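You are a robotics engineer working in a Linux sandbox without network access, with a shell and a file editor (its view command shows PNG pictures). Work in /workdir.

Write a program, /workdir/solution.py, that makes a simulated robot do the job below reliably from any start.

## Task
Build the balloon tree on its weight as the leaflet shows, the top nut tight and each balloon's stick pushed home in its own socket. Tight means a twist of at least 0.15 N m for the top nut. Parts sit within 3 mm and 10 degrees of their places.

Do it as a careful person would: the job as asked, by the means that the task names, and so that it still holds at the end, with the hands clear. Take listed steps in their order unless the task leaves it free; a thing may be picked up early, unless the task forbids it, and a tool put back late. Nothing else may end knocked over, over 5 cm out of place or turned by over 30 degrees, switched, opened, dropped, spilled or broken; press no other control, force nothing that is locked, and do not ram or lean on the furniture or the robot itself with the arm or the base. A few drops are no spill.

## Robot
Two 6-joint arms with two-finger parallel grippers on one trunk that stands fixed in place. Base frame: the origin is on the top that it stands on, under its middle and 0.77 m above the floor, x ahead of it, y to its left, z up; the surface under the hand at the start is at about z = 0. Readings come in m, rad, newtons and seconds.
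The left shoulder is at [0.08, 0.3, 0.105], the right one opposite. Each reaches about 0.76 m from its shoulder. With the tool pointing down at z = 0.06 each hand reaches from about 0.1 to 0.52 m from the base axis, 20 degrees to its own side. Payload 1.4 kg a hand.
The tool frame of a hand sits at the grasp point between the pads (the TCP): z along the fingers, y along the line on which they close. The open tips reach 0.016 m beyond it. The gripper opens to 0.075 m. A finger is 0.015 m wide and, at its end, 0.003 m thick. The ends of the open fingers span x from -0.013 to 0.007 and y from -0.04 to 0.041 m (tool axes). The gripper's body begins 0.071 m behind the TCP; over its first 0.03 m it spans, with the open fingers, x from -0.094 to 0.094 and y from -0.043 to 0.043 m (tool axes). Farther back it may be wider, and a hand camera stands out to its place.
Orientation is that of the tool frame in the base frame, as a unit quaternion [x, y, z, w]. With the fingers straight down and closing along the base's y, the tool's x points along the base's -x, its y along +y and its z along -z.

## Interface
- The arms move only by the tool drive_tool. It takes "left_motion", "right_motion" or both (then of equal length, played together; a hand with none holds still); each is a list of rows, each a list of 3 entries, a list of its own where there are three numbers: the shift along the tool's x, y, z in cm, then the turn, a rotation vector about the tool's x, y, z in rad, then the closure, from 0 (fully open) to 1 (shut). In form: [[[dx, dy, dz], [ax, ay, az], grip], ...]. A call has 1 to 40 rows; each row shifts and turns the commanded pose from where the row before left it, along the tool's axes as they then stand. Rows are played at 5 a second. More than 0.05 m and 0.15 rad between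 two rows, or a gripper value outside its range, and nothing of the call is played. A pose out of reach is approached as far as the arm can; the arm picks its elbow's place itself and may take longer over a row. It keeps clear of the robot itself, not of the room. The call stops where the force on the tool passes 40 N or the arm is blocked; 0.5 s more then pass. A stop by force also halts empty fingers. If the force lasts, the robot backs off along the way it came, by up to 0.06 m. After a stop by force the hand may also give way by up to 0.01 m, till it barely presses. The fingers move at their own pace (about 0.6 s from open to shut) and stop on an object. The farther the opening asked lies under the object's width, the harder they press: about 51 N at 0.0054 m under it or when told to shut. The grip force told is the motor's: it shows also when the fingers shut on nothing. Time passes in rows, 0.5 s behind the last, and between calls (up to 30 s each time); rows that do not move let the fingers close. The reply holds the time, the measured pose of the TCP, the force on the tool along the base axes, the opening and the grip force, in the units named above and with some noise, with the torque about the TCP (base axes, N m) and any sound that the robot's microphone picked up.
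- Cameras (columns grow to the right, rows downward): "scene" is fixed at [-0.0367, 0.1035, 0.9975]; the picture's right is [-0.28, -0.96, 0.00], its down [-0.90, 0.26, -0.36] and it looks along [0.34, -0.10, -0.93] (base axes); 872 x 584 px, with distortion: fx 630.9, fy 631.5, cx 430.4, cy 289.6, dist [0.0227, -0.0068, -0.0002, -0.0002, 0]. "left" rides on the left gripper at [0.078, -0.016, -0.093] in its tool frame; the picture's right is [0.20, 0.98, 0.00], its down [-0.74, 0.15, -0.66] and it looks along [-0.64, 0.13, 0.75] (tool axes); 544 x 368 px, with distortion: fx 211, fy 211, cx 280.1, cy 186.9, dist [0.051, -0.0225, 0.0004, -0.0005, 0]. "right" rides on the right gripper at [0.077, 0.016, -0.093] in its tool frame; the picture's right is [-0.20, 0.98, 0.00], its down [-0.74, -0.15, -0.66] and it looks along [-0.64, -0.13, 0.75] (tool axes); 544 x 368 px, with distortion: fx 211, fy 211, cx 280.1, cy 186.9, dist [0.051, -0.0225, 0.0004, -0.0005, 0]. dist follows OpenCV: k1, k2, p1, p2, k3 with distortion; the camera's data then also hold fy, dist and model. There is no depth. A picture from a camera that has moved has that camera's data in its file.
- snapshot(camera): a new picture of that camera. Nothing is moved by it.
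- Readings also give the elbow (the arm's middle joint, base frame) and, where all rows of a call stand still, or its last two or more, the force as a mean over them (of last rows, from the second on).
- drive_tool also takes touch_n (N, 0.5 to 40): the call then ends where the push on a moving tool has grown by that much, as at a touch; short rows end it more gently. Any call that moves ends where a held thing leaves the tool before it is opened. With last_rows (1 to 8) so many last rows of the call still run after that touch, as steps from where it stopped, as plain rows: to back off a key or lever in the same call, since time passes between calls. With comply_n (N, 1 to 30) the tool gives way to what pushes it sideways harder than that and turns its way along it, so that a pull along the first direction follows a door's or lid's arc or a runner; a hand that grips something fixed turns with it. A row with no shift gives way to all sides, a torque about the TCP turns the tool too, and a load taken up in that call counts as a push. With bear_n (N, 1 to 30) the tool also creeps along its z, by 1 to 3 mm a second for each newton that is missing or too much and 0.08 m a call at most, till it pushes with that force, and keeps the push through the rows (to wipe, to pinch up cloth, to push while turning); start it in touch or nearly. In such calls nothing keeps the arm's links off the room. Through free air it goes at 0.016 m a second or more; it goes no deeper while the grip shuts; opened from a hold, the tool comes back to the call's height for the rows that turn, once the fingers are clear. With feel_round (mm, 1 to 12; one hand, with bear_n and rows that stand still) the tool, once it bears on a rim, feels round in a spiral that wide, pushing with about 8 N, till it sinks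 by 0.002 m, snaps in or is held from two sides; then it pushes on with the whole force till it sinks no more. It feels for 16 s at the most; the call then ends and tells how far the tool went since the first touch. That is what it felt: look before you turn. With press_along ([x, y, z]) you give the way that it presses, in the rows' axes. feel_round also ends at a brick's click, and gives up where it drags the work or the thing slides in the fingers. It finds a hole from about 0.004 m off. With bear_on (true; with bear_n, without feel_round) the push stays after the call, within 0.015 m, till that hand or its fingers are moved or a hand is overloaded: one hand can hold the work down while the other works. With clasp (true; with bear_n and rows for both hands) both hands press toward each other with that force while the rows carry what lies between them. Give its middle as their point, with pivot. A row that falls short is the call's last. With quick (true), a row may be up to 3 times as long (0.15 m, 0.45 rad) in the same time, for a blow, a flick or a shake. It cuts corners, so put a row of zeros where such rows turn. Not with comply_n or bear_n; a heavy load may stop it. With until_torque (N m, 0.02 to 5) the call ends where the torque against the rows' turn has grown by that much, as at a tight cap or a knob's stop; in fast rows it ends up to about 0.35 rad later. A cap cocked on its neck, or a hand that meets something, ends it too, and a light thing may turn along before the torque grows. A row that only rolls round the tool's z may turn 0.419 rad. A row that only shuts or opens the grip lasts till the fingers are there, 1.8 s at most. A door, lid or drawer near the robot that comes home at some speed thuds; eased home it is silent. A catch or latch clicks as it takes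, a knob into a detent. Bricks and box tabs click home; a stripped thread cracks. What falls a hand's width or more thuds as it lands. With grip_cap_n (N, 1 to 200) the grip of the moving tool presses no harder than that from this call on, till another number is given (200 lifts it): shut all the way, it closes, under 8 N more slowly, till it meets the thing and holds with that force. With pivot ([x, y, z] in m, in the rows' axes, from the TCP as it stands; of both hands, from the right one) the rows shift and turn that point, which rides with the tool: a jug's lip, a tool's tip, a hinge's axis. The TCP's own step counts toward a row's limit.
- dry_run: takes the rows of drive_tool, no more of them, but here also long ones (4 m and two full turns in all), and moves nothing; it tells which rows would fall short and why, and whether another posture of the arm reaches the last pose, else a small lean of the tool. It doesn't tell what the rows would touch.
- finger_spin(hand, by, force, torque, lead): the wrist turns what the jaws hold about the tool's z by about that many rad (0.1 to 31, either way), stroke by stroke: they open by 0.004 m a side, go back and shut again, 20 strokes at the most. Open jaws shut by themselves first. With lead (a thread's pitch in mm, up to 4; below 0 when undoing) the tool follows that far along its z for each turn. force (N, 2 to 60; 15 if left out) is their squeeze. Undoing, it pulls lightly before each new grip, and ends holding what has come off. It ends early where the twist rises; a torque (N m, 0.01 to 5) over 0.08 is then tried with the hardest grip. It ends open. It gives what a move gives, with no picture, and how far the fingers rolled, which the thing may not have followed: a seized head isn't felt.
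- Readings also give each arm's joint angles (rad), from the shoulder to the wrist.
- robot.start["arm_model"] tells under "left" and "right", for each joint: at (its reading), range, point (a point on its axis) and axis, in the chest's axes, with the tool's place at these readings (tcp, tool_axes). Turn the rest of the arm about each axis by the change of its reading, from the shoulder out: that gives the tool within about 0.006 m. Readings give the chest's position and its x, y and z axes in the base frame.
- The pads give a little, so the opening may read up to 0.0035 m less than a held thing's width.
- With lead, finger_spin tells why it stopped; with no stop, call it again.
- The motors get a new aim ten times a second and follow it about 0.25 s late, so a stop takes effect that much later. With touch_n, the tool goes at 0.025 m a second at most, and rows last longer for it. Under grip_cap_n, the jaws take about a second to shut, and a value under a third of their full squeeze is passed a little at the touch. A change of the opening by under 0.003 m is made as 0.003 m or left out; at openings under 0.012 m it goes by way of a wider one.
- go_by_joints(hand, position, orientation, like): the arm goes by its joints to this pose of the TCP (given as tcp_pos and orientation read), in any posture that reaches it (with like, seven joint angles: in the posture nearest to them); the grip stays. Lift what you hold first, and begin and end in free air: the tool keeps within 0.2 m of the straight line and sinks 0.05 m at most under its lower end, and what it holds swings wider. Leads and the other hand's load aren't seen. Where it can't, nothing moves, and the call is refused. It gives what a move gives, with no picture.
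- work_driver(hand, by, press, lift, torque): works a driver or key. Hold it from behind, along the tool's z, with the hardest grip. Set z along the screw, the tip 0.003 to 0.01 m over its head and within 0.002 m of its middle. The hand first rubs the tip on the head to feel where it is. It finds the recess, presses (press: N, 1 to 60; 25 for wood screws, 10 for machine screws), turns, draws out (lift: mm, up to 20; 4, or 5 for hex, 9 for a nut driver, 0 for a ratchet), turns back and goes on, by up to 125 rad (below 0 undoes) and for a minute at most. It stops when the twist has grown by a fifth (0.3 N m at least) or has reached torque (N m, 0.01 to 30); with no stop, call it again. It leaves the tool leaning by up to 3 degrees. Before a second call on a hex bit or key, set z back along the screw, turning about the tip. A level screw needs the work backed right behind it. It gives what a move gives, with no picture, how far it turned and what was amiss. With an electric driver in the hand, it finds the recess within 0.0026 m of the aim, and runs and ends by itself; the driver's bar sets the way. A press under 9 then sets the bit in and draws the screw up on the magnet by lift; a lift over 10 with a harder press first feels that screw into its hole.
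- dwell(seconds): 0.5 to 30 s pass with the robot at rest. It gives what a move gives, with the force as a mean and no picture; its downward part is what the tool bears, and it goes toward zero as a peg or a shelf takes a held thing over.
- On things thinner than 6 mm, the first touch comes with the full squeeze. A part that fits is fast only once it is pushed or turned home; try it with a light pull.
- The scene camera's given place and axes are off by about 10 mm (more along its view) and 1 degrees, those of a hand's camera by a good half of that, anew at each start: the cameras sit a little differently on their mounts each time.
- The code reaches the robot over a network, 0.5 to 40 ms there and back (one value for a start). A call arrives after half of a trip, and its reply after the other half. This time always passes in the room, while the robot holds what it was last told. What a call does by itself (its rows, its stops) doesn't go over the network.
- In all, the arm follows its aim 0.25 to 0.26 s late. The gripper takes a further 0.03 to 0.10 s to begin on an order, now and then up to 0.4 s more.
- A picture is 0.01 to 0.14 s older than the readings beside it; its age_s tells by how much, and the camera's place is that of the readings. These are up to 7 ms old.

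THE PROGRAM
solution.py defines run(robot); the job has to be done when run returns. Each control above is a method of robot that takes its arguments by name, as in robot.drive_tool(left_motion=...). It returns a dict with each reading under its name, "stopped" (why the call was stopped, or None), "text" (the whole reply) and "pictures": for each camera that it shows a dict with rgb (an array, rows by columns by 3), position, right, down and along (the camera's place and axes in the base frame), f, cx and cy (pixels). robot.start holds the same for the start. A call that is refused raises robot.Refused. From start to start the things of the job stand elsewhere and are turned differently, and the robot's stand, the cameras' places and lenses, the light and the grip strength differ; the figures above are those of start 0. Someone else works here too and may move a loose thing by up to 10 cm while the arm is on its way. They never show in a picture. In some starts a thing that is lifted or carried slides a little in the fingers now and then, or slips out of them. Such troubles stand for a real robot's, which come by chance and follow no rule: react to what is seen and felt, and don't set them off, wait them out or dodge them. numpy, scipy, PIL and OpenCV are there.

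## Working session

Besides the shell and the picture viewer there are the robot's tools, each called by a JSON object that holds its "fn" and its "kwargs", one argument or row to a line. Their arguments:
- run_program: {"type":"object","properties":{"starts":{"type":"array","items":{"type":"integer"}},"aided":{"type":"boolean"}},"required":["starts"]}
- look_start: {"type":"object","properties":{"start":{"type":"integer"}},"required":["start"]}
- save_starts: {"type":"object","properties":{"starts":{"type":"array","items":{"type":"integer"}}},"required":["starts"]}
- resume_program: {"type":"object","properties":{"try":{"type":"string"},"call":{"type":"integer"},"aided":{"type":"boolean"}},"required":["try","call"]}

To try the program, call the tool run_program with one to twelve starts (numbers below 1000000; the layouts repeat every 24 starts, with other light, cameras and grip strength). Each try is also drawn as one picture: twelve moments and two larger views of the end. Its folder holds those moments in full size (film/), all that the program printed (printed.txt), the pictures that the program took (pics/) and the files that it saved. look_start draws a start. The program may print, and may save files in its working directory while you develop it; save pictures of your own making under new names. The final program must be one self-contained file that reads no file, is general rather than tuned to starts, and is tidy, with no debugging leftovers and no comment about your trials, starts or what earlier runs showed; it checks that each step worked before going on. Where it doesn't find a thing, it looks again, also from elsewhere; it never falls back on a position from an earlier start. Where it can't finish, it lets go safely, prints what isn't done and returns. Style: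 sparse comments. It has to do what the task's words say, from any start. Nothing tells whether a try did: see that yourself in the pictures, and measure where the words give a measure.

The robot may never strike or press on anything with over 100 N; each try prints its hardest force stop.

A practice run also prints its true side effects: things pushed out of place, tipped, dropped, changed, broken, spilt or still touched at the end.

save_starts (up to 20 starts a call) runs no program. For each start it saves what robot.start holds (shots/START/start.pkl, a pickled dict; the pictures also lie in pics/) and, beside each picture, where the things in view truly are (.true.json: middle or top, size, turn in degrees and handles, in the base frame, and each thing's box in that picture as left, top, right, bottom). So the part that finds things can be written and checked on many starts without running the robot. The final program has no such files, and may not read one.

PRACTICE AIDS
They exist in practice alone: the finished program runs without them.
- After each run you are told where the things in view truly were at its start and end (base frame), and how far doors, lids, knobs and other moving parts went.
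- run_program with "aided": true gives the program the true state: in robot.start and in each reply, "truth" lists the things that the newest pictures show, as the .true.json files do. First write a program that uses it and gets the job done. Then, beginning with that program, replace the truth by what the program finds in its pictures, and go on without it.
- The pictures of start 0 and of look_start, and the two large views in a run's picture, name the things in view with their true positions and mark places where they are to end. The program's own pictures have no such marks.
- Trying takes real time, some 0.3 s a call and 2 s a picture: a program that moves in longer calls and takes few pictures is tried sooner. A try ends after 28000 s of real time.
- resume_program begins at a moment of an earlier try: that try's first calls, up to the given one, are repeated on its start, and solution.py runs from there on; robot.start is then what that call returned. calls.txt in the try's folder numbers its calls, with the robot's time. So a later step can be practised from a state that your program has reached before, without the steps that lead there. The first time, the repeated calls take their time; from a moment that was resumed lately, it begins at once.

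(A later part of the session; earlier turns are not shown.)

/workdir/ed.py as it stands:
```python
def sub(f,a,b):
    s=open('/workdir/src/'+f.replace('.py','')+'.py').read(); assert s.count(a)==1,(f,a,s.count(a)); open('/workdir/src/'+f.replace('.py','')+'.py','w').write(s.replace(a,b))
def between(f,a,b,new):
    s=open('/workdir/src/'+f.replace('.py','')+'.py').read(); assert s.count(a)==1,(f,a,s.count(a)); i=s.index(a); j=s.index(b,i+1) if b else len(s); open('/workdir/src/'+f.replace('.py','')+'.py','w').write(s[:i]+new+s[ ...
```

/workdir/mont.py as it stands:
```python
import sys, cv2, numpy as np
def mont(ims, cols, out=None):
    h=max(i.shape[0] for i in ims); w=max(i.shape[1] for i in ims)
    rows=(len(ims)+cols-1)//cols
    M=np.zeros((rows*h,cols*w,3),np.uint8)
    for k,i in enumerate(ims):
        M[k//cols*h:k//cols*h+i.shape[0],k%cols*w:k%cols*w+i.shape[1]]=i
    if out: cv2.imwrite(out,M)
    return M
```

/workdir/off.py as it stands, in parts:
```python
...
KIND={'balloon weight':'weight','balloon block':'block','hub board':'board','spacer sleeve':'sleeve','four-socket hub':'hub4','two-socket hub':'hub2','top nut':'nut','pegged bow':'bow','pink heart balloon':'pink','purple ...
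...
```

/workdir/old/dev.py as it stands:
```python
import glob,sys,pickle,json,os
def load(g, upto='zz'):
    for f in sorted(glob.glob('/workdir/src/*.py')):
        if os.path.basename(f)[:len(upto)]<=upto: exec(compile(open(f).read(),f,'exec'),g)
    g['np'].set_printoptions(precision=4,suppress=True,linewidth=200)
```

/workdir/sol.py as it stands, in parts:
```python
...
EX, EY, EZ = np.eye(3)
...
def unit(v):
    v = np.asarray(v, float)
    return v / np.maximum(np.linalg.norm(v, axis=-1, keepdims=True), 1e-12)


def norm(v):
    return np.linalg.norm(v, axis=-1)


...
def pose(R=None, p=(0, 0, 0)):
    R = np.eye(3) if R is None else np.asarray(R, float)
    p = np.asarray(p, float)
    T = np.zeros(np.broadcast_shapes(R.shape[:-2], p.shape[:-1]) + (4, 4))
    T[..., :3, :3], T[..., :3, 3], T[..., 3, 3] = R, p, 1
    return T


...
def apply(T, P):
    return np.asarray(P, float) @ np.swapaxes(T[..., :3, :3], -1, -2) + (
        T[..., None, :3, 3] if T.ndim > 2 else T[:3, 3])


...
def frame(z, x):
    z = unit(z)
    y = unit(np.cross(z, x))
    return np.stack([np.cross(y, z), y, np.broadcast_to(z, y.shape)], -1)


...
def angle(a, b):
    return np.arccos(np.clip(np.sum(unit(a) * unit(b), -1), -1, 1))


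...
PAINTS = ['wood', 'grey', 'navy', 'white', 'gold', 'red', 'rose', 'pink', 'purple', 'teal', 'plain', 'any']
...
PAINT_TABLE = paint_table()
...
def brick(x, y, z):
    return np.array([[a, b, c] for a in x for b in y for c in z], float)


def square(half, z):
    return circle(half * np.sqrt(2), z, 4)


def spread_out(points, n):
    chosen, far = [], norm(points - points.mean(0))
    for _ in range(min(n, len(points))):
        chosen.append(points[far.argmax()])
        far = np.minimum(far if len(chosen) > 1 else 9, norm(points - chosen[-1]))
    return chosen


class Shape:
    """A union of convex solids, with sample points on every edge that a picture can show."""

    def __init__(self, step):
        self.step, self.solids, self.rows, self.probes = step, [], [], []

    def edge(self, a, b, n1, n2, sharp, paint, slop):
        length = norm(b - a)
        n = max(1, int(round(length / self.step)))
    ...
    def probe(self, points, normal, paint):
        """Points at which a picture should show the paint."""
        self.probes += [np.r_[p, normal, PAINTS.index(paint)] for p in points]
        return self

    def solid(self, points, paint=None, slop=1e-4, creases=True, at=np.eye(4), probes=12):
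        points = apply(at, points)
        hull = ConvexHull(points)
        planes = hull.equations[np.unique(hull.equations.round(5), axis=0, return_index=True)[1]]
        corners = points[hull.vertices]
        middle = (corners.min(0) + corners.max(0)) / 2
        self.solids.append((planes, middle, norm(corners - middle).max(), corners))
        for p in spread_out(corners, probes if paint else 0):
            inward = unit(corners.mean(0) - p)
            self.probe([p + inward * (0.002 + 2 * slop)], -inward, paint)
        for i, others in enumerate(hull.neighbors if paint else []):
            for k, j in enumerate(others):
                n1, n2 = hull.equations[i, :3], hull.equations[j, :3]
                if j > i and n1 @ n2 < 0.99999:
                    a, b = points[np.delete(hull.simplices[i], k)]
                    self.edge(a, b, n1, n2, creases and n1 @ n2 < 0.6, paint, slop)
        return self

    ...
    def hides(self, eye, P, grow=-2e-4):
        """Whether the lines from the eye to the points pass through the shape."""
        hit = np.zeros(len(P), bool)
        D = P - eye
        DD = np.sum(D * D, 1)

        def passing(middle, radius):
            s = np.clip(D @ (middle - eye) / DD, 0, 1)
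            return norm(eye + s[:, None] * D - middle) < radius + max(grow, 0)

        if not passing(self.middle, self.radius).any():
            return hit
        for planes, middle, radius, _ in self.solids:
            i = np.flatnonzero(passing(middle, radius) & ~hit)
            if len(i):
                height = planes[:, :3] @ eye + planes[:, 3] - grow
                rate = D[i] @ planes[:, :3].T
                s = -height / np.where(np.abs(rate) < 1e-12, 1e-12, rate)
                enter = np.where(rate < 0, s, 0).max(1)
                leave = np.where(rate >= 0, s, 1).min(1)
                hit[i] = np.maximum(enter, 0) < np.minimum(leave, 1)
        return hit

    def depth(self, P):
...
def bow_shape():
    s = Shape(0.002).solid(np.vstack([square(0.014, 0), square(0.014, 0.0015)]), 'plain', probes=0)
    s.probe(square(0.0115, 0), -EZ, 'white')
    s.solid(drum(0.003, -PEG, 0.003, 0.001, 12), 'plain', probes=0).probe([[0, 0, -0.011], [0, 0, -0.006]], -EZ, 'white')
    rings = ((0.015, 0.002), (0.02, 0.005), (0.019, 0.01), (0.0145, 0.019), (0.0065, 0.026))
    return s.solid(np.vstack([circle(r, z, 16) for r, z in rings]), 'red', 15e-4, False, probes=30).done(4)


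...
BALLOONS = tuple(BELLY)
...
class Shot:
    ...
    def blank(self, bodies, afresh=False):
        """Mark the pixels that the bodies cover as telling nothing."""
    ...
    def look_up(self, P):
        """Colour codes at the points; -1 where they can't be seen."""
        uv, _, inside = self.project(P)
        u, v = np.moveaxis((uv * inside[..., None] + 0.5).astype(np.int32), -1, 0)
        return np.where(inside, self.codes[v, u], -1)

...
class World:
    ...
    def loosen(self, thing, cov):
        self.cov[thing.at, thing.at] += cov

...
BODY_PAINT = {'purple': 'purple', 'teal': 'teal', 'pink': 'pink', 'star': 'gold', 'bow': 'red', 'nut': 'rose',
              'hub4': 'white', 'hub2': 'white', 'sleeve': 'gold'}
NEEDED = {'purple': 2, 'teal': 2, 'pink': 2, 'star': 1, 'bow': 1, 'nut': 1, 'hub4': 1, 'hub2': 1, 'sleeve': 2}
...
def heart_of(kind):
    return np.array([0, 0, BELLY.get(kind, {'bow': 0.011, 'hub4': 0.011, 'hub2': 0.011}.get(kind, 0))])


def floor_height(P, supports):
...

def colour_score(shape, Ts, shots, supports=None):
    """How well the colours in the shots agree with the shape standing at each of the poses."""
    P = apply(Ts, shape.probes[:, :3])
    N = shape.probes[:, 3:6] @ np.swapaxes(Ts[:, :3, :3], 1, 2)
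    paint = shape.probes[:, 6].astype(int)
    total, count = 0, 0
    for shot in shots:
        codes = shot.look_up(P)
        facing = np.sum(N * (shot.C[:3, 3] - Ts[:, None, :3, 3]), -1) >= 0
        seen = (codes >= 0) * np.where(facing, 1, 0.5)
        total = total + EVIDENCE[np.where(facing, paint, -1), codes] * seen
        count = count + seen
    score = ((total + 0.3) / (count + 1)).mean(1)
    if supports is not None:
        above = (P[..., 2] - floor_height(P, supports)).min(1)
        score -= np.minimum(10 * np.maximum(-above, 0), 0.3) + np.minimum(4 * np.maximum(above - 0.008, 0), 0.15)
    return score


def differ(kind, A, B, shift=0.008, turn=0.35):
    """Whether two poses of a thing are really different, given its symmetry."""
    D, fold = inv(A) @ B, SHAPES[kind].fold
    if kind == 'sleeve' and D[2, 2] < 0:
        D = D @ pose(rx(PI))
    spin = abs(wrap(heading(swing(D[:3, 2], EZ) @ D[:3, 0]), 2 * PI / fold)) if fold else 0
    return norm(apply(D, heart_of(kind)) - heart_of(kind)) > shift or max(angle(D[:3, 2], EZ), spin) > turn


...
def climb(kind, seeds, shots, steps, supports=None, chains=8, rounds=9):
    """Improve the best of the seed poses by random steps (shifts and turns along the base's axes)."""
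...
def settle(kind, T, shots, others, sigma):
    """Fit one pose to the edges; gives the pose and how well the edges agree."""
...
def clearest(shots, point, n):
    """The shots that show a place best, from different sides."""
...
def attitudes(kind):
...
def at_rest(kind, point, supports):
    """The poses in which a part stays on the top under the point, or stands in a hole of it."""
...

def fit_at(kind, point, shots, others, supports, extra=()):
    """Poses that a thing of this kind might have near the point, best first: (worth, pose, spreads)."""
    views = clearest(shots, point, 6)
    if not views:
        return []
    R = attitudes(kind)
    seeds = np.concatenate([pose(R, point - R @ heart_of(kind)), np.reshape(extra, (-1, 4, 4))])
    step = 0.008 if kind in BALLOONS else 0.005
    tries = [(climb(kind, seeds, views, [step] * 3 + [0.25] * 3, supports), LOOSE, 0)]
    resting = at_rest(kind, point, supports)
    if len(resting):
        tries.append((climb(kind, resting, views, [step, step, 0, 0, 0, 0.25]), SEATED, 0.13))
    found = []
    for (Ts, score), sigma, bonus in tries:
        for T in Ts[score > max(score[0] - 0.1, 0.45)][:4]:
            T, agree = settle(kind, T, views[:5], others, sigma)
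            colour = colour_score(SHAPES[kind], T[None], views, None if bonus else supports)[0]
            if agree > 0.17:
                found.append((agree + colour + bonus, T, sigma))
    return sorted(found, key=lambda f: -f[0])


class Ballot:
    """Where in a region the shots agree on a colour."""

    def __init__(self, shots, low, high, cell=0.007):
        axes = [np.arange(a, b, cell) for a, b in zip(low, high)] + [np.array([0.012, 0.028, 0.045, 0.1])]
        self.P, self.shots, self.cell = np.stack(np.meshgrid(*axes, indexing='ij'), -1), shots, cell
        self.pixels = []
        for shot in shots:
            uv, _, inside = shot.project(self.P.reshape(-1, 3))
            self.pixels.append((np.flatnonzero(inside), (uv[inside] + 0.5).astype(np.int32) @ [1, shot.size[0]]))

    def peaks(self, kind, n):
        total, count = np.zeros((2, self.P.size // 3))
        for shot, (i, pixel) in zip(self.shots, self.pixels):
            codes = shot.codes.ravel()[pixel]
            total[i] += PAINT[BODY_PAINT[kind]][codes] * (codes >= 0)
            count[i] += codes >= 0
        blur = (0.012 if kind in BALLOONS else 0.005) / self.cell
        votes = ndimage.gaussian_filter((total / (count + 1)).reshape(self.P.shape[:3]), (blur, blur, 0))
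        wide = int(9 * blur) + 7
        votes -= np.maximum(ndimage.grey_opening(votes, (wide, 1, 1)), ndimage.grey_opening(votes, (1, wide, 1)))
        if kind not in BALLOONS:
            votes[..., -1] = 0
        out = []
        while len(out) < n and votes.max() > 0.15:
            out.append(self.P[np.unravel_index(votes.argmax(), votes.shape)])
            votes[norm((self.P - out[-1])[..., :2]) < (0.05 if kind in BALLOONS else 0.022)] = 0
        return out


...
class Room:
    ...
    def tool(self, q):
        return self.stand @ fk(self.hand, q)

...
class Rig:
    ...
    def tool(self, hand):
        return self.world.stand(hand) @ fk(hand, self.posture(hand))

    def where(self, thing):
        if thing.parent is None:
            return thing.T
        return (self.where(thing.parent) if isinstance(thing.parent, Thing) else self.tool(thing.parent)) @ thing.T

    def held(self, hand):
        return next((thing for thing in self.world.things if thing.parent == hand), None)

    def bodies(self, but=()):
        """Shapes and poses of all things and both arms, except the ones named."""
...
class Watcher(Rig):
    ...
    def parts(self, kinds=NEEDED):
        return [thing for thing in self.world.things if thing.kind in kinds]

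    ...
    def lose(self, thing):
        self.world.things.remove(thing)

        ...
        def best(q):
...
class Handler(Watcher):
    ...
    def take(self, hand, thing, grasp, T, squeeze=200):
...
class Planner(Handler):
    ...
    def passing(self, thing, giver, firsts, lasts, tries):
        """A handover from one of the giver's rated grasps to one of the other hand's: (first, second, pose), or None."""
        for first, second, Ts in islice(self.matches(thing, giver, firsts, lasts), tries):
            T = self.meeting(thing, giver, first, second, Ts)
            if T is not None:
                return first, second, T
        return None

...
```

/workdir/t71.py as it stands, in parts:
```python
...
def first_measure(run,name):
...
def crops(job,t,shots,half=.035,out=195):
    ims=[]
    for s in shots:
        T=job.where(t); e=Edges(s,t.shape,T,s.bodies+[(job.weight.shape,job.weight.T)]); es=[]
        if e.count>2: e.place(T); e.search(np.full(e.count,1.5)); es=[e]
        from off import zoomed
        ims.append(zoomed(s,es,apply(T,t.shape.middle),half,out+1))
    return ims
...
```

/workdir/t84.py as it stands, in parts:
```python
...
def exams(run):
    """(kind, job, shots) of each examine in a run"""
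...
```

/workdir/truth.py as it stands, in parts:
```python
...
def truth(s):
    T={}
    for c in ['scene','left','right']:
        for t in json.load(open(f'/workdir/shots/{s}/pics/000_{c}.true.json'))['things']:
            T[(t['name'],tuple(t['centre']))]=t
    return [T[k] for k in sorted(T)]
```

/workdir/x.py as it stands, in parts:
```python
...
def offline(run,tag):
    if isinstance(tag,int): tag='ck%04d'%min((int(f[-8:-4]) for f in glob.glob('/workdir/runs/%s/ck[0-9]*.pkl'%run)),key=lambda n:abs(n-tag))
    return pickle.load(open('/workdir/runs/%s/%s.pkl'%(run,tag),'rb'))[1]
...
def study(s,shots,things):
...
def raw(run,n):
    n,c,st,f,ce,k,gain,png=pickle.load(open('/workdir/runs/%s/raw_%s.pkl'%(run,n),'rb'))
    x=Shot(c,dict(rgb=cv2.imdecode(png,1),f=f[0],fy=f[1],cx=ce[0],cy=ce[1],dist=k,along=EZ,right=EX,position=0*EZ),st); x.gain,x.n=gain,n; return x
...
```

View /workdir/v/a.png

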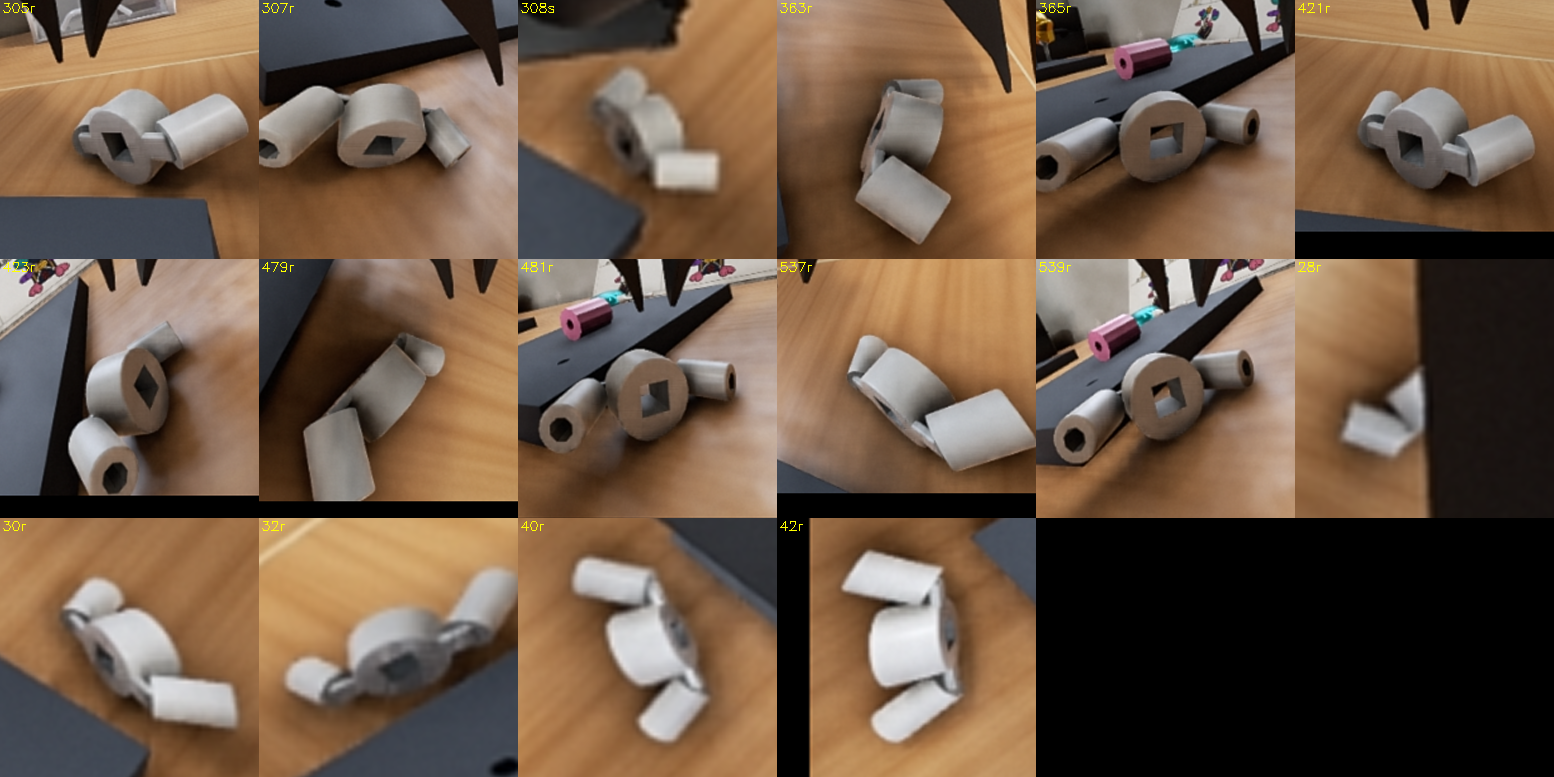

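```bash
cd /workdir && python - <<'E'
from ed import *
sub('b1_shape','''        self.step, self.solids, self.rows, self.probes = step, [], [], []''','''        self.step, self.solids, self.paints, self.rows, self.probes = step, [], [], [], []''')
sub('b1_shape','''        for p in spread_out(corners, probes if paint else 0):''','''        self.paints.append(PAINTS.index(paint or 'any'))
        for p in spread_out(corners, probes if paint else 0):''')
sub('b1_shape','''        for planes, middle, radius, _ in self.solids:
            i = np.flatnonzero(passing(middle, radius) & ~hit)
            if len(i):
                height = planes[:, :3] @ eye + planes[:, 3] - grow
                rate = D[i] @ planes[:, :3].T
                s = -height / np.where(np.abs(rate) < 1e-12, 1e-12, rate)
                enter = np.where(rate < 0, s, 0).max(1)
                leave = np.where(rate >= 0, s, 1).min(1)
                hit[i] = np.maximum(enter, 0) < np.minimum(leave, 1)
        return hit
''','''        for planes, middle, radius, _ in self.solids:
            i = np.flatnonzero(passing(middle, radius) & ~hit)
            if len(i):
                hit[i] = entry(planes - [0, 0, 0, grow], eye, D[i]) < 1
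        return hit

    def paint_along(self, eye, D):
        """The paint that each ray from the eye meets first, or -1."""
        entries = np.array([entry(planes, eye, D) for planes, *_ in self.solids])
        return np.where(entries.min(0) < np.inf, np.take(self.paints, entries.argmin(0)), -1)
''')
sub('b1_shape','''class Shape:''','''def entry(planes, eye, D):
    """How far along each ray, in lengths of it, a convex solid begins."""
    rate = D @ planes[:, :3].T
    s = -(planes[:, :3] @ eye + planes[:, 3]) / np.where(np.abs(rate) < 1e-12, 1e-12, rate)
    enter, leave = np.maximum(np.where(rate < 0, s, 0).max(1), 0), np.where(rate >= 0, s, np.inf).min(1)
    return np.where(enter < leave, enter, np.inf)


class Shape:''')
E
cat t74.py | head -20; cat truth.py
cat > t85.py <<'E'
from t84 import *
from truth import truth
def truths(run,kind):
    s=int(run.split('start')[1]); return [t for k in (s%24,s%24+24) if k<40 for t in truth(k) if KIND.get(t['name'])==kind]
def verdict(run,kind,T):
    m=apply(T,SHAPES[kind].middle); tl=np.degrees(angle(T[:3,2],EZ)); best='false'
    for t in truths(run,kind):
        d=norm(m-t['centre']); tt=t.get('tilt') or 0; e=abs(tl-tt) if kind not in('sleeve','nut') else min(abs(tl-tt),abs(180-tl-tt))
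        if d<(.009 if kind in BALLOONS else .006) and e<18: return 'right'
        if d<.03: best='pose'
    return best
def pixels(shape,T,shot,cell):
    n=int(shape.radius/cell)+6; a=np.arange(-n,n+1)*cell; eye=shot.C[:3,3]; middle=apply(T,shape.middle)
    P=middle+brick(a,a,[0])@frame(unit(middle-eye),shot.C[:3,0]).T
    paint=shape.paint_along((eye-T[:3,3])@T[:3,:3],(P-eye)@T[:3,:3]).reshape(2*n+1,-1)
    return paint,shot.look_up(P).reshape(2*n+1,-1)
def cands(run,kind,points,shots,known,extra=()):
    out=[]
    for k,p in enumerate(points):
        views=clearest(shots,p,6)
        for w,T,sg in fit_at(kind,p,shots,known,known[:2])[:3]+[(None,settle(kind,T,views[:5],known,LOOSE)[0],LOOSE) for T in extra if k==len(points)-1]:
            bonus=sg is SEATED; col=colour_score(SHAPES[kind],T[None],views,None if bonus else known[:2])[0]
            ag=w-col-.13*bonus if w else settle(kind,T,views[:5],known,LOOSE)[1]
            px=[(*(x.astype(np.int16) for x in pixels(SHAPES[kind],T,s,.003 if kind in BALLOONS else .0015)),s.f[0]/norm(s.C[:3,3]-p)) for s in views]
            out.append(dict(kind=kind,T=T,agree=ag,colour=col,bonus=bonus,v=verdict(run,kind,T),px=px,peak=k,prior=w is None))
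    return out
def collect(run):
    out=[]
    for kind,job,t,shots,res,a in exams(run):
        if a>300 and run in('040_start23',) or a>480 and run=='040_start17': continue
        point=apply(t.T,heart_of(kind)); job.lose(t); known=job.bodies(HANDS)
        b=Ballot(shots,point[:2]-.12,point[:2]+.12)
        for s in shots: s.blank(known[2:],afresh=True)
        out.append((run,'exam',a,kind,cands(run,kind,b.peaks(kind,4)+[point],shots,known,[t.T])))
    job=offline(run,0); n0=min(int(f[-8:-4]) for f in glob.glob('runs/%s/ck[0-9]*.pkl'%run))
    ks=sorted([f.split('raw_')[1][:-4] for f in glob.glob('runs/%s/raw_*.pkl'%run) if int(f.split('raw_')[1][:-5])<n0],key=lambda k:int(k[:-1]))[-22:-1]
    shots=[raw(run,k) for k in ks]; parts=job.parts()
    for t in job.world.things: t.shape=SHAPES[t.kind]
    for s in shots: job.world.aim(s); s.gain=job.gains[s.camera]
    for kind,n in NEEDED.items():
        known=job.bodies((*HANDS,*job.parts([kind])))
        for s in shots: s.blank(known[2:],afresh=True)
        b=Ballot(shots,(.05,-.58),(.62,.75))
        out.append((run,'survey',0,kind,cands(run,kind,b.peaks(kind,n+4),shots,known)))
    pickle.dump(out,open('bench/%s.pkl'%run,'wb'))
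if __name__=='__main__': collect(sys.argv[1])
E
mkdir -p bench; export OMP_NUM_THREADS=1 OPENBLAS_NUM_THREADS=1; time python t85.py 040_start23; ls -la bench
```

```text
from x import *
from truth import truth
from off import gauge
np.set_printoptions(linewidth=200,suppress=True)
def survey_shots(run):
    ks=sorted([f.split('raw_')[1][:-4] for f in glob.glob('runs/%s/raw_*.pkl'%run)],key=lambda k:int(k[:-1]))
    sc=[i for i,k in enumerate(ks) if k[-1]=='s']
    i=0
    while i+2<len(sc) and sc[i+2]-sc[i+1]==21 and int(ks[sc[i+2]][:-1])<150 and 'tour' not in open('runs/%s/log.txt'%run).read()[:600]: i+=1
    shots=[raw(run,k) for k in ks[sc[i]:sc[i+1]]]
    for s in shots: s.gain=np.float32([1,1,1])/255
    S=int(run.split('start')[1]); start=pickle.load(open('shots/%d/start.pkl'%S,'rb'))
    return S,start,shots
def table(w,shots):
    out={}
    for h in (*HANDS,'scene'):
        for t in w.things[:3]:
            es=[]
            for s in shots:
                if s.camera==h:
import json,pickle
def truth(s):
    T={}
    for c in ['scene','left','right']:
        for t in json.load(open(f'/workdir/shots/{s}/pics/000_{c}.true.json'))['things']:
            T[(t['name'],tuple(t['centre']))]=t
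    return [T[k] for k in sorted(T)]
total 7204
drwxr-xr-x  2 agent agent    4096 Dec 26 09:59 .
drwxr-xr-x 13 agent agent    4096 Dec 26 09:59 ..
-rw-r--r--  1 agent agent 7365915 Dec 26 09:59 040_start23.pkl
real	0m17.451s
user	0m17.311s
sys	0m0.128s
```

```bash
cd /workdir && export OMP_NUM_THREADS=1 OPENBLAS_NUM_THREADS=1; ls -d runs/03[89]_* runs/040_* | sed 's/runs\///' | xargs -P2 -I{} python t85.py {} 2>&1 | tail -5; ls bench | wc -l
```

```text
29
```

```bash
cd /workdir && cat > t86.py <<'E'
from x import *
from collections import defaultdict
def overlap(c,TAB=PAINT_TABLE,ring=3):
    body=PAINTS.index(BODY_PAINT[c['kind']]); num=den=0; out=0; outn=0
    for paint,codes,sc in c['px']:
        ok=codes>=0; m=paint>=0
        inner=ndimage.binary_erosion(m)&ok if c['kind'] not in BALLOONS else m&ok
        rim=ndimage.binary_dilation(m,iterations=1+ring)&~ndimage.binary_dilation(m,iterations=1)&ok
        if inner.sum()<8: continue
        w=ok[m].mean()
        num+=w*TAB[paint[inner],codes[inner]].mean(); den+=w
        if rim.sum(): out+=w*TAB[body,codes[rim]].mean(); outn+=w
    return num/(den+.2),out/(outn+.01)
def load():
    cases=[]
    for f in sorted(glob.glob('bench/0*.pkl')):
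        for run,what,a,kind,cs in pickle.load(open(f,'rb')):
            for c in cs: c['in'],c['out']=overlap(c); del c['px']
            cases.append((run,what,a,kind,cs))
    return cases
if __name__=='__main__':
    cases=load(); pickle.dump(cases,open('bench/small.pkl','wb'))
    for what in('exam','survey'):
        for kind in NEEDED:
            row=[]
            for v in('right','pose','false'):
                X=[]
                for run,w,a,k,cs in cases:
                    own=[c for c in cs if c['v']==v]
                    if w==what and k==kind and own:
                        c=max(own,key=lambda c:c['agree']+c['colour']+.13*c['bonus']); X.append([c['agree'],c['colour'],c['in'],c['out']])
                if X:
                    X=np.array(X); row.append('%s n%d '%(v,len(X))+' '.join('%s %.2f/%.2f'%(nm,np.median(x),x.min() if (v=='right')!=(nm=='out') else x.max()) for nm,x in zip(('ag','col','in','out'),X.T)))
            if row: print(what,kind,'\n    '+'\n    '.join(row))
E
python t86.py
```

```text
exam purple 
    right n12 ag 0.61/0.56 col 0.69/0.64 in 0.83/0.77 out 0.00/0.01
    pose n7 ag 0.30/0.36 col 0.61/0.68 in 0.69/0.79 out 0.14/0.00
    false n12 ag 0.24/0.71 col 0.59/0.73 in 0.73/0.80 out 0.18/0.00
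exam teal 
    right n23 ag 0.67/0.34 col 0.69/0.55 in 0.87/0.76 out 0.00/0.16
    pose n20 ag 0.41/0.64 col 0.59/0.72 in 0.80/0.88 out 0.02/0.00
    false n40 ag 0.53/0.77 col 0.66/0.83 in 0.83/0.90 out 0.00/0.00
exam pink 
    right n2 ag 0.39/0.26 col 0.57/0.50 in 0.76/0.70 out 0.09/0.18
    pose n4 ag 0.45/0.60 col 0.68/0.72 in 0.81/0.84 out 0.03/0.01
    false n4 ag 0.52/0.67 col 0.66/0.72 in 0.81/0.85 out 0.02/0.00
exam star 
    right n13 ag 0.60/0.54 col 0.72/0.63 in 0.84/0.76 out 0.02/0.20
    pose n11 ag 0.23/0.37 col 0.62/0.69 in 0.66/0.79 out 0.17/0.07
    false n11 ag 0.21/0.36 col 0.48/0.63 in 0.64/0.76 out 0.21/0.05
exam bow 
    right n29 ag 0.47/0.12 col 0.66/0.15 in 0.69/0.01 out 0.00/0.02
    pose n29 ag 0.41/0.54 col 0.64/0.74 in 0.65/0.80 out 0.03/0.00
    false n6 ag 0.23/0.32 col 0.47/0.53 in 0.53/0.67 out 0.07/0.00
exam nut 
    right n21 ag 0.50/0.33 col 0.71/0.60 in 0.86/0.65 out 0.02/0.17
    pose n16 ag 0.22/0.58 col 0.65/0.72 in 0.79/0.89 out 0.15/0.00
    false n3 ag 0.18/0.20 col 0.54/0.69 in 0.66/0.81 out 0.35/0.21
exam hub4 
    right n25 ag 0.64/0.02 col 0.65/0.11 in 0.75/0.00 out 0.01/0.08
    pose n17 ag 0.19/0.51 col 0.58/0.73 in 0.69/0.84 out 0.16/0.06
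    false n3 ag 0.23/0.70 col 0.51/0.61 in 0.69/0.70 out 0.39/0.00
exam hub2 
    right n27 ag 0.66/0.01 col 0.58/0.12 in 0.71/0.00 out 0.02/0.25
    pose n20 ag 0.29/0.67 col 0.56/0.68 in 0.67/0.75 out 0.14/0.00
    false n3 ag 0.58/0.60 col 0.52/0.66 in 0.65/0.83 out 0.01/0.00
exam sleeve 
    right n63 ag 0.51/0.01 col 0.64/0.10 in 0.71/0.00 out 0.01/0.20
    pose n50 ag 0.20/0.61 col 0.59/0.74 in 0.68/0.86 out 0.07/0.00
    false n4 ag 0.31/0.46 col 0.46/0.67 in 0.52/0.66 out 0.03/0.00
survey purple 
    right n29 ag 0.65/0.28 col 0.76/0.54 in 0.82/0.57 out 0.00/0.18
    pose n25 ag 0.33/0.50 col 0.63/0.74 in 0.68/0.83 out 0.14/0.01
    false n15 ag 0.26/0.32 col 0.57/0.66 in 0.65/0.77 out 0.16/0.03
survey teal 
    right n28 ag 0.67/0.48 col 0.76/0.67 in 0.87/0.79 out 0.00/0.15
    pose n26 ag 0.47/0.66 col 0.67/0.81 in 0.83/0.92 out 0.01/0.00
    false n22 ag 0.42/0.60 col 0.65/0.78 in 0.80/0.92 out 0.06/0.00
survey pink 
    right n28 ag 0.59/0.53 col 0.74/0.69 in 0.82/0.73 out 0.01/0.07
    pose n13 ag 0.35/0.46 col 0.63/0.71 in 0.76/0.87 out 0.14/0.05
    false n22 ag 0.20/0.28 col 0.54/0.73 in 0.78/0.94 out 0.48/0.00
survey star 
    right n29 ag 0.61/0.22 col 0.74/0.54 in 0.86/0.60 out 0.00/0.15
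    pose n28 ag 0.31/0.44 col 0.66/0.78 in 0.69/0.86 out 0.16/0.03
    false n18 ag 0.24/0.44 col 0.59/0.70 in 0.59/0.71 out 0.22/0.05
survey bow 
    right n26 ag 0.56/0.43 col 0.82/0.68 in 0.80/0.73 out 0.00/0.02
    pose n29 ag 0.46/0.56 col 0.78/0.84 in 0.74/0.84 out 0.02/0.00
    false n18 ag 0.19/0.28 col 0.68/0.82 in 0.57/0.80 out 0.48/0.02
survey nut 
    right n28 ag 0.62/0.41 col 0.85/0.68 in 0.94/0.48 out 0.14/0.26
    pose n22 ag 0.26/0.66 col 0.76/0.86 in 0.86/0.97 out 0.22/0.05
    false n18 ag 0.20/0.30 col 0.47/0.56 in 0.24/0.36 out 0.02/0.00
survey hub4 
    right n28 ag 0.73/0.66 col 0.81/0.75 in 0.87/0.79 out 0.03/0.12
    pose n28 ag 0.28/0.69 col 0.66/0.79 in 0.79/0.85 out 0.19/0.02
    false n5 ag 0.19/0.23 col 0.55/0.61 in 0.76/0.82 out 0.40/0.32
survey hub2 
    right n28 ag 0.74/0.54 col 0.78/0.67 in 0.84/0.75 out 0.01/0.09
    pose n29 ag 0.48/0.55 col 0.69/0.77 in 0.78/0.84 out 0.13/0.02
    false n20 ag 0.20/0.33 col 0.59/0.70 in 0.83/0.91 out 0.61/0.06
survey sleeve 
    right n28 ag 0.57/0.43 col 0.60/0.43 in 0.68/0.53 out 0.02/0.15
    pose n29 ag 0.27/0.62 col 0.58/0.73 in 0.64/0.80 out 0.08/0.00
    false n1 ag 0.24/0.24 col 0.42/0.42 in 0.64/0.64 out 0.13/0.13
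```

```bash
cd /workdir && cat > t87.py <<'E'
from x import *
cases=pickle.load(open('bench/small.pkl','rb'))
F={'old':lambda c:c['agree']+c['colour']+.13*c['bonus'],'new':lambda c:c['agree']+c['in']-c['out']+.1*c['bonus']}
def s(c): return '%s ag%.2f col%.2f in%.2f out%.2f b%d t%d%s'%(c['v'],c['agree'],c['colour'],c['in'],c['out'],c['bonus'],np.degrees(angle(c['T'][:3,2],EZ)),' prior'*c['prior'])
kinds=sys.argv[1:]
for run,what,a,kind,cs in cases:
    if kind not in kinds: continue
    R=[c for c in cs if c['v']=='right' and c['agree']>.17]; W=[c for c in cs if c['v']=='pose']
    if not W: continue
    if not R: print(run,what,a,kind,'no right;',s(max(W,key=F['new']))); continue
    m={k:max(map(f,R))-max(map(f,W)) for k,f in F.items()}
    if min(m.values())<.06: print(run,what,a,kind,'%.2f %.2f'%(m['old'],m['new']),s(max(R,key=F['new'])),'|',s(max(W,key=F['new'])))
E
python t87.py bow; echo; python t87.py hub2 hub4 nut sleeve | cut -c1-190
```

```text
038_start2 survey 0 bow 0.04 0.09 right ag0.43 col0.76 in0.73 out0.00 b1 t39 | pose ag0.42 col0.73 in0.65 out0.01 b1 t0
038_start4 exam 64 bow 0.00 0.03 right ag0.51 col0.67 in0.74 out0.01 b1 t0 | pose ag0.49 col0.68 in0.73 out0.01 b1 t0
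038_start8 survey 0 bow 0.04 0.07 right ag0.49 col0.82 in0.80 out0.01 b1 t0 | pose ag0.47 col0.80 in0.77 out0.03 b1 t38
039_start10 exam 50 bow -0.10 -0.13 right ag0.44 col0.67 in0.72 out0.02 b1 t0 | pose ag0.52 col0.69 in0.77 out0.00 b1 t0
039_start10 survey 0 bow no right; pose ag0.55 col0.84 in0.83 out0.00 b1 t0
039_start14 survey 0 bow 0.03 0.08 right ag0.48 col0.82 in0.78 out0.01 b1 t0 | pose ag0.49 col0.78 in0.70 out0.02 b1 t38
039_start15 survey 0 bow no right; pose ag0.52 col0.82 in0.82 out0.00 b1 t0
039_start17 exam 97 bow no right; pose ag0.49 col0.62 in0.71 out0.00 b1 t38
039_start17 survey 0 bow no right; pose ag0.52 col0.81 in0.78 out0.01 b1 t39
039_start18 survey 0 bow 0.03 0.03 right ag0.55 col0.82 in0.78 out0.00 b1 t0 | pose ag0.52 col0.81 in0.78 out0.00 b1 t0
039_start19 survey 0 bow 0.05 0.10 right ag0.56 col0.82 in0.81 out0.01 b1 t0 | pose ag0.51 col0.82 in0.78 out0.03 b1 t38
040_start10 exam 50 bow 0.06 0.07 right ag0.43 col0.65 in0.64 out0.00 b1 t0 | pose ag0.38 col0.64 in0.64 out0.03 b1 t38
040_start14 exam 117 bow 0.05 0.13 right ag0.40 col0.62 in0.58 out0.00 b1 t0 | pose ag0.32 col0.65 in0.57 out0.05 b1 t39
040_start14 survey 0 bow 0.07 0.06 right ag0.50 col0.82 in0.74 out0.01 b1 t0 | pose ag0.45 col0.80 in0.73 out0.01 b1 t39
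040_start20 exam 93 bow 0.04 0.04 right ag0.48 col0.69 in0.73 out0.01 b1 t0 | pose ag0.45 col0.68 in0.73 out0.02 b1 t0
040_start23 exam 50 bow -0.16 0.15 right ag0.36 col0.57 in0.77 out0.00 b0 t127 prior | pose ag0.23 col0.57 in0.69 out0.06 b1 t129
040_start6 exam 68 bow -0.00 0.03 right ag0.43 col0.72 in0.70 out0.00 b1 t1 | pose ag0.42 col0.73 in0.70 out0.02 b1 t39

038_start0 exam 403 hub2 no right; pose ag0.63 col0.57 in0.66 out0.00 b1 t2
038_start5 exam 327 nut no right; pose ag0.48 col0.56 in0.83 out0.01 b1 t0
039_start10 exam 65 sleeve no right; pose ag0.46 col0.69 in0.81 out0.19 b1 t90
039_start10 survey 0 sleeve 0.02 0.14 right ag0.61 col0.58 in0.73 out0.00 b1 t1 | pose ag0.44 col0.72 in0.80 out0.05 b1 t89
039_start12 exam 355 nut no right; pose ag0.52 col0.71 in0.89 out0.00 b1 t90
039_start15 exam 156 sleeve no right; pose ag0.01 col0.13 in0.00 out0.07 b0 t1 prior
039_start16 exam 212 sleeve no right; pose ag0.50 col0.57 in0.66 out0.02 b1 t0
039_start16 exam 220 sleeve no right; pose ag0.61 col0.62 in0.63 out0.03 b1 t0
039_start16 exam 281 hub4 no right; pose ag0.51 col0.73 in0.84 out0.06 b1 t0
039_start16 exam 384 hub2 no right; pose ag0.67 col0.68 in0.75 out0.15 b1 t3
039_start16 exam 436 nut no right; pose ag0.51 col0.71 in0.89 out0.08 b1 t0
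039_start17 exam 105 sleeve no right; pose ag0.55 col0.74 in0.76 out0.05 b1 t0
039_start17 exam 112 sleeve no right; pose ag0.57 col0.60 in0.79 out0.00 b1 t0
039_start17 survey 0 nut no right; pose ag0.65 col0.86 in0.97 out0.15 b1 t90
039_start17 survey 0 hub4 no right; pose ag0.69 col0.78 in0.85 out0.02 b1 t0
039_start17 survey 0 hub2 no right; pose ag0.52 col0.62 in0.78 out0.02 b1 t89
039_start17 survey 0 sleeve no right; pose ag0.59 col0.56 in0.65 out0.01 b1 t0
040_start13 exam 357 hub2 no right; pose ag0.67 col0.65 in0.75 out0.05 b1 t3
```

```bash
cd /workdir && python - <<'E'
from ed import *
sub('c_models','''    s.probe(square(0.0115, 0), -EZ, 'white')''','''    s.probe(brick(*[np.linspace(-0.011, 0.011, 4)] * 2, [0]), -EZ, 'white')''')
sub('f_find','''def differ(kind''','''def overlap(kind, T, shots):
    """How well the thing's picture at this pose matches the colours, less the share of its own colour that lies round it."""
    shape, cell = SHAPES[kind], 0.003 if kind in BALLOONS else 0.0015
    steps = np.arange(-shape.radius - 5 * cell, shape.radius + 5 * cell, cell)
    middle, total, count = apply(T, shape.middle), 0, 0.2
    for shot in shots:
        eye = shot.C[:3, 3]
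        P = middle + brick(steps, steps, [0]) @ frame(unit(middle - eye), shot.C[:3, 0]).T
        paint = shape.paint_along(apply(inv(T), eye), (P - eye) @ T[:3, :3]).reshape(len(steps), -1)
        codes = shot.look_up(P).reshape(paint.shape)
        away = ndimage.distance_transform_cdt(paint < 0, 'taxicab')
        inner = (away == 0 if kind in BALLOONS else ndimage.binary_erosion(away == 0)) & (codes >= 0)
        ring = (away > 1) & (away < 5) & (codes >= 0)
        if inner.sum() > 7:
            weights = np.bincount(paint[inner])[paint[inner]] ** -0.3
            match = np.average(PAINT_TABLE[paint[inner], codes[inner]], weights=weights)
            share = np.mean(codes[away == 0] >= 0)
            total += share * (match - PAINT[BODY_PAINT[kind]][codes[ring]].sum() / (ring.sum() + 1))
            count += share
    return total / count


def differ(kind''')
between('f_find','''def fit_at(''','''class Ballot''','''def fit_at(kind, point, shots, others, supports=None, guesses=()):
    """Poses that a thing of this kind might have near the point, best first: (worth, pose, spreads)."""
    views = clearest(shots, point, 6)
    if not views:
        return []
    R, step = attitudes(kind), 0.008 if kind in BALLOONS else 0.005
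    tries = [(climb(kind, pose(R, point - R @ heart_of(kind)), views, [step] * 3 + [0.25] * 3, supports), LOOSE, 0)]
    resting = at_rest(kind, point, supports) if supports else []
    if len(resting):
        tries.append((climb(kind, resting, views, [step, step, 0, 0, 0, 0.25]), SEATED, 0.1))
    starts = [(T, sigma, bonus) for (Ts, score), sigma, bonus in tries for T in Ts[score > max(score[0] - 0.1, 0.42)][:4]]
    found = []
    for T, sigma, bonus in starts + [(T, LOOSE / 2, 0.03) for T in guesses]:
        T, agree = settle(kind, T, views[:5], others, sigma)
        if agree > 0.17:
            afloat = misfit(apply(T[None], SHAPES[kind].probes[:, :3]), supports)[0] if supports and sigma is not SEATED else 0
            found.append((agree + overlap(kind, T, views) + bonus - afloat, T, sigma))
    return sorted(found, key=lambda f: -f[0])


''')
sub('f_find','''    score = ((total + 0.3) / (count + 1)).mean(1)
    if supports is not None:
        above = (P[..., 2] - floor_height(P, supports)).min(1)
        score -= np.minimum(10 * np.maximum(-above, 0), 0.3) + np.minimum(4 * np.maximum(above - 0.008, 0), 0.15)
    return score
''','''    return ((total + 0.3) / (count + 1)).mean(1) - (misfit(P, supports) if supports else 0)
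''')
sub('f_find','''def colour_score(''','''def misfit(P, supports):
    """A toll for each set of points that sinks into the tops or floats over them."""
    above = (P[..., 2] - floor_height(P, supports)).min(1)
    return np.minimum(10 * np.maximum(-above, 0), 0.3) + np.minimum(4 * np.maximum(above - 0.008, 0), 0.15)


def colour_score(''')
E
cat > t88.py <<'E'
from t71 import *
PICS[0]=False; ims=[]
for run in sys.argv[1:]:
    job,h,shots=first_measure(run,'bow'); t=job.held(h)
    for x in job.world.things: x.shape=SHAPES[x.kind]
    job.world.loosen(job.weight,NUDGED); job.study(shots,[]); t0=time.time()
    for s in shots: s.blank([],afresh=True)
    T=job.where(t); others=job.bodies((*HANDS,t)); heart=heart_of('bow')
    R=Rotation.from_rotvec(RNG.normal(size=(24,3))*0.35).as_matrix()@T[:3,:3]
    fits=fit_at('bow',apply(T,heart),shots,others,None,[T,*pose(R,apply(T,heart)-R@heart)])
    own=settle('bow',T,shots,others,LOOSE/2); best=fits[0][1]
    far=[f for f in fits if angle(f[1][:3,2],best[:3,2])>.25][:3]
    print(run,[s.n for s in shots],'own %.2f+%.2f'%(own[1],overlap('bow',own[0],shots)),' '.join('%.2f@%d/%.1f'%(a,np.degrees(angle(F[:3,2],T[:3,2])),1e3*norm(apply(F,[0,0,-PEG])-apply(T,[0,0,-PEG]))) for a,F,_ in fits[:3]+far),'%.1fs'%(time.time()-t0))
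    t.T=inv(job.tool(h))@best
    ims+=(crops(job,t,shots,out=170)+[np.zeros((170,170,3),np.uint8)]*3)[:3]
mont(ims,9,'v/a.png')
E
export OMP_NUM_THREADS=1; python t88.py $(ls -d runs/040_* | sed 's/runs\///') 039_start17 039_start19
```

```text
040_start0 ['178r', '181r', '182l'] own 0.41+0.62 1.11@3/1.5 1.11@3/1.8 1.11@7/2.3 1.10@17/7.8 1.09@15/8.1 1.03@14/6.7 0.7s
040_start10 ['89l', '91l', '92r'] own 0.47+0.57 1.11@5/3.5 1.09@1/2.5 1.08@8/4.3 1.05@16/3.8 1.01@18/4.4 0.97@22/7.2 0.7s
040_start13 ['202l', '204l', '205r'] own 0.40+0.55 0.98@2/0.9 0.97@4/1.2 0.95@5/1.0 0.86@13/6.2 0.85@16/7.6 0.84@17/7.6 1.0s
040_start14 ['206l', '208l', '209r'] own 0.42+0.54 1.06@4/1.2 1.04@4/1.3 1.03@8/3.0 1.01@20/5.4 0.98@13/6.4 0.95@13/5.3 0.7s
040_start17 ['171l', '174l', '175r'] own 0.40+0.62 1.14@4/1.7 1.09@9/1.8 1.08@11/3.8 1.00@17/8.0 1.00@19/8.2 0.94@34/13.5 1.0s
040_start20 ['180l', '182l', '183r'] own 0.45+0.67 1.17@13/3.5 1.16@5/1.2 1.15@5/1.1 1.01@19/7.9 1.00@28/10.8 1.00@12/4.7 1.0s
040_start21 ['140l', '142l', '143r'] own 0.38+0.65 1.11@10/3.4 1.10@10/3.9 1.07@11/4.6 1.07@22/8.5 1.04@11/5.0 1.04@15/6.9 1.0s
040_start22 ['181l', '183l', '184r'] own 0.41+0.57 1.03@5/1.3 1.02@5/2.4 1.00@2/1.6 0.98@11/4.7 0.94@19/8.7 0.91@18/6.4 1.0s
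040_start23 ['133l', '136l', '137r'] own 0.27+0.25 0.93@138/40.7 0.87@140/40.4 0.79@127/38.8 0.70@138/42.4 0.61@25/10.3 0.61@18/8.1 1.0s
040_start6 ['155l', '157l', '158r'] own 0.43+0.58 1.04@2/0.8 1.03@3/1.3 1.02@2/1.0 0.95@22/9.2 0.93@23/9.3 0.92@17/7.1 1.0s
039_start17 ['189l', '191l', '192r'] own 0.31+0.55 1.16@31/10.9 1.10@29/11.3 1.10@29/10.4 1.00@29/9.2 0.99@3/6.9 0.97@27/9.4 1.0s
039_start19 ['221l', '223l', '224r'] own 0.46+0.63 1.19@16/7.6 1.19@9/4.4 1.17@9/4.9 1.17@9/4.9 1.16@13/8.2 1.15@15/7.0 0.7s
```

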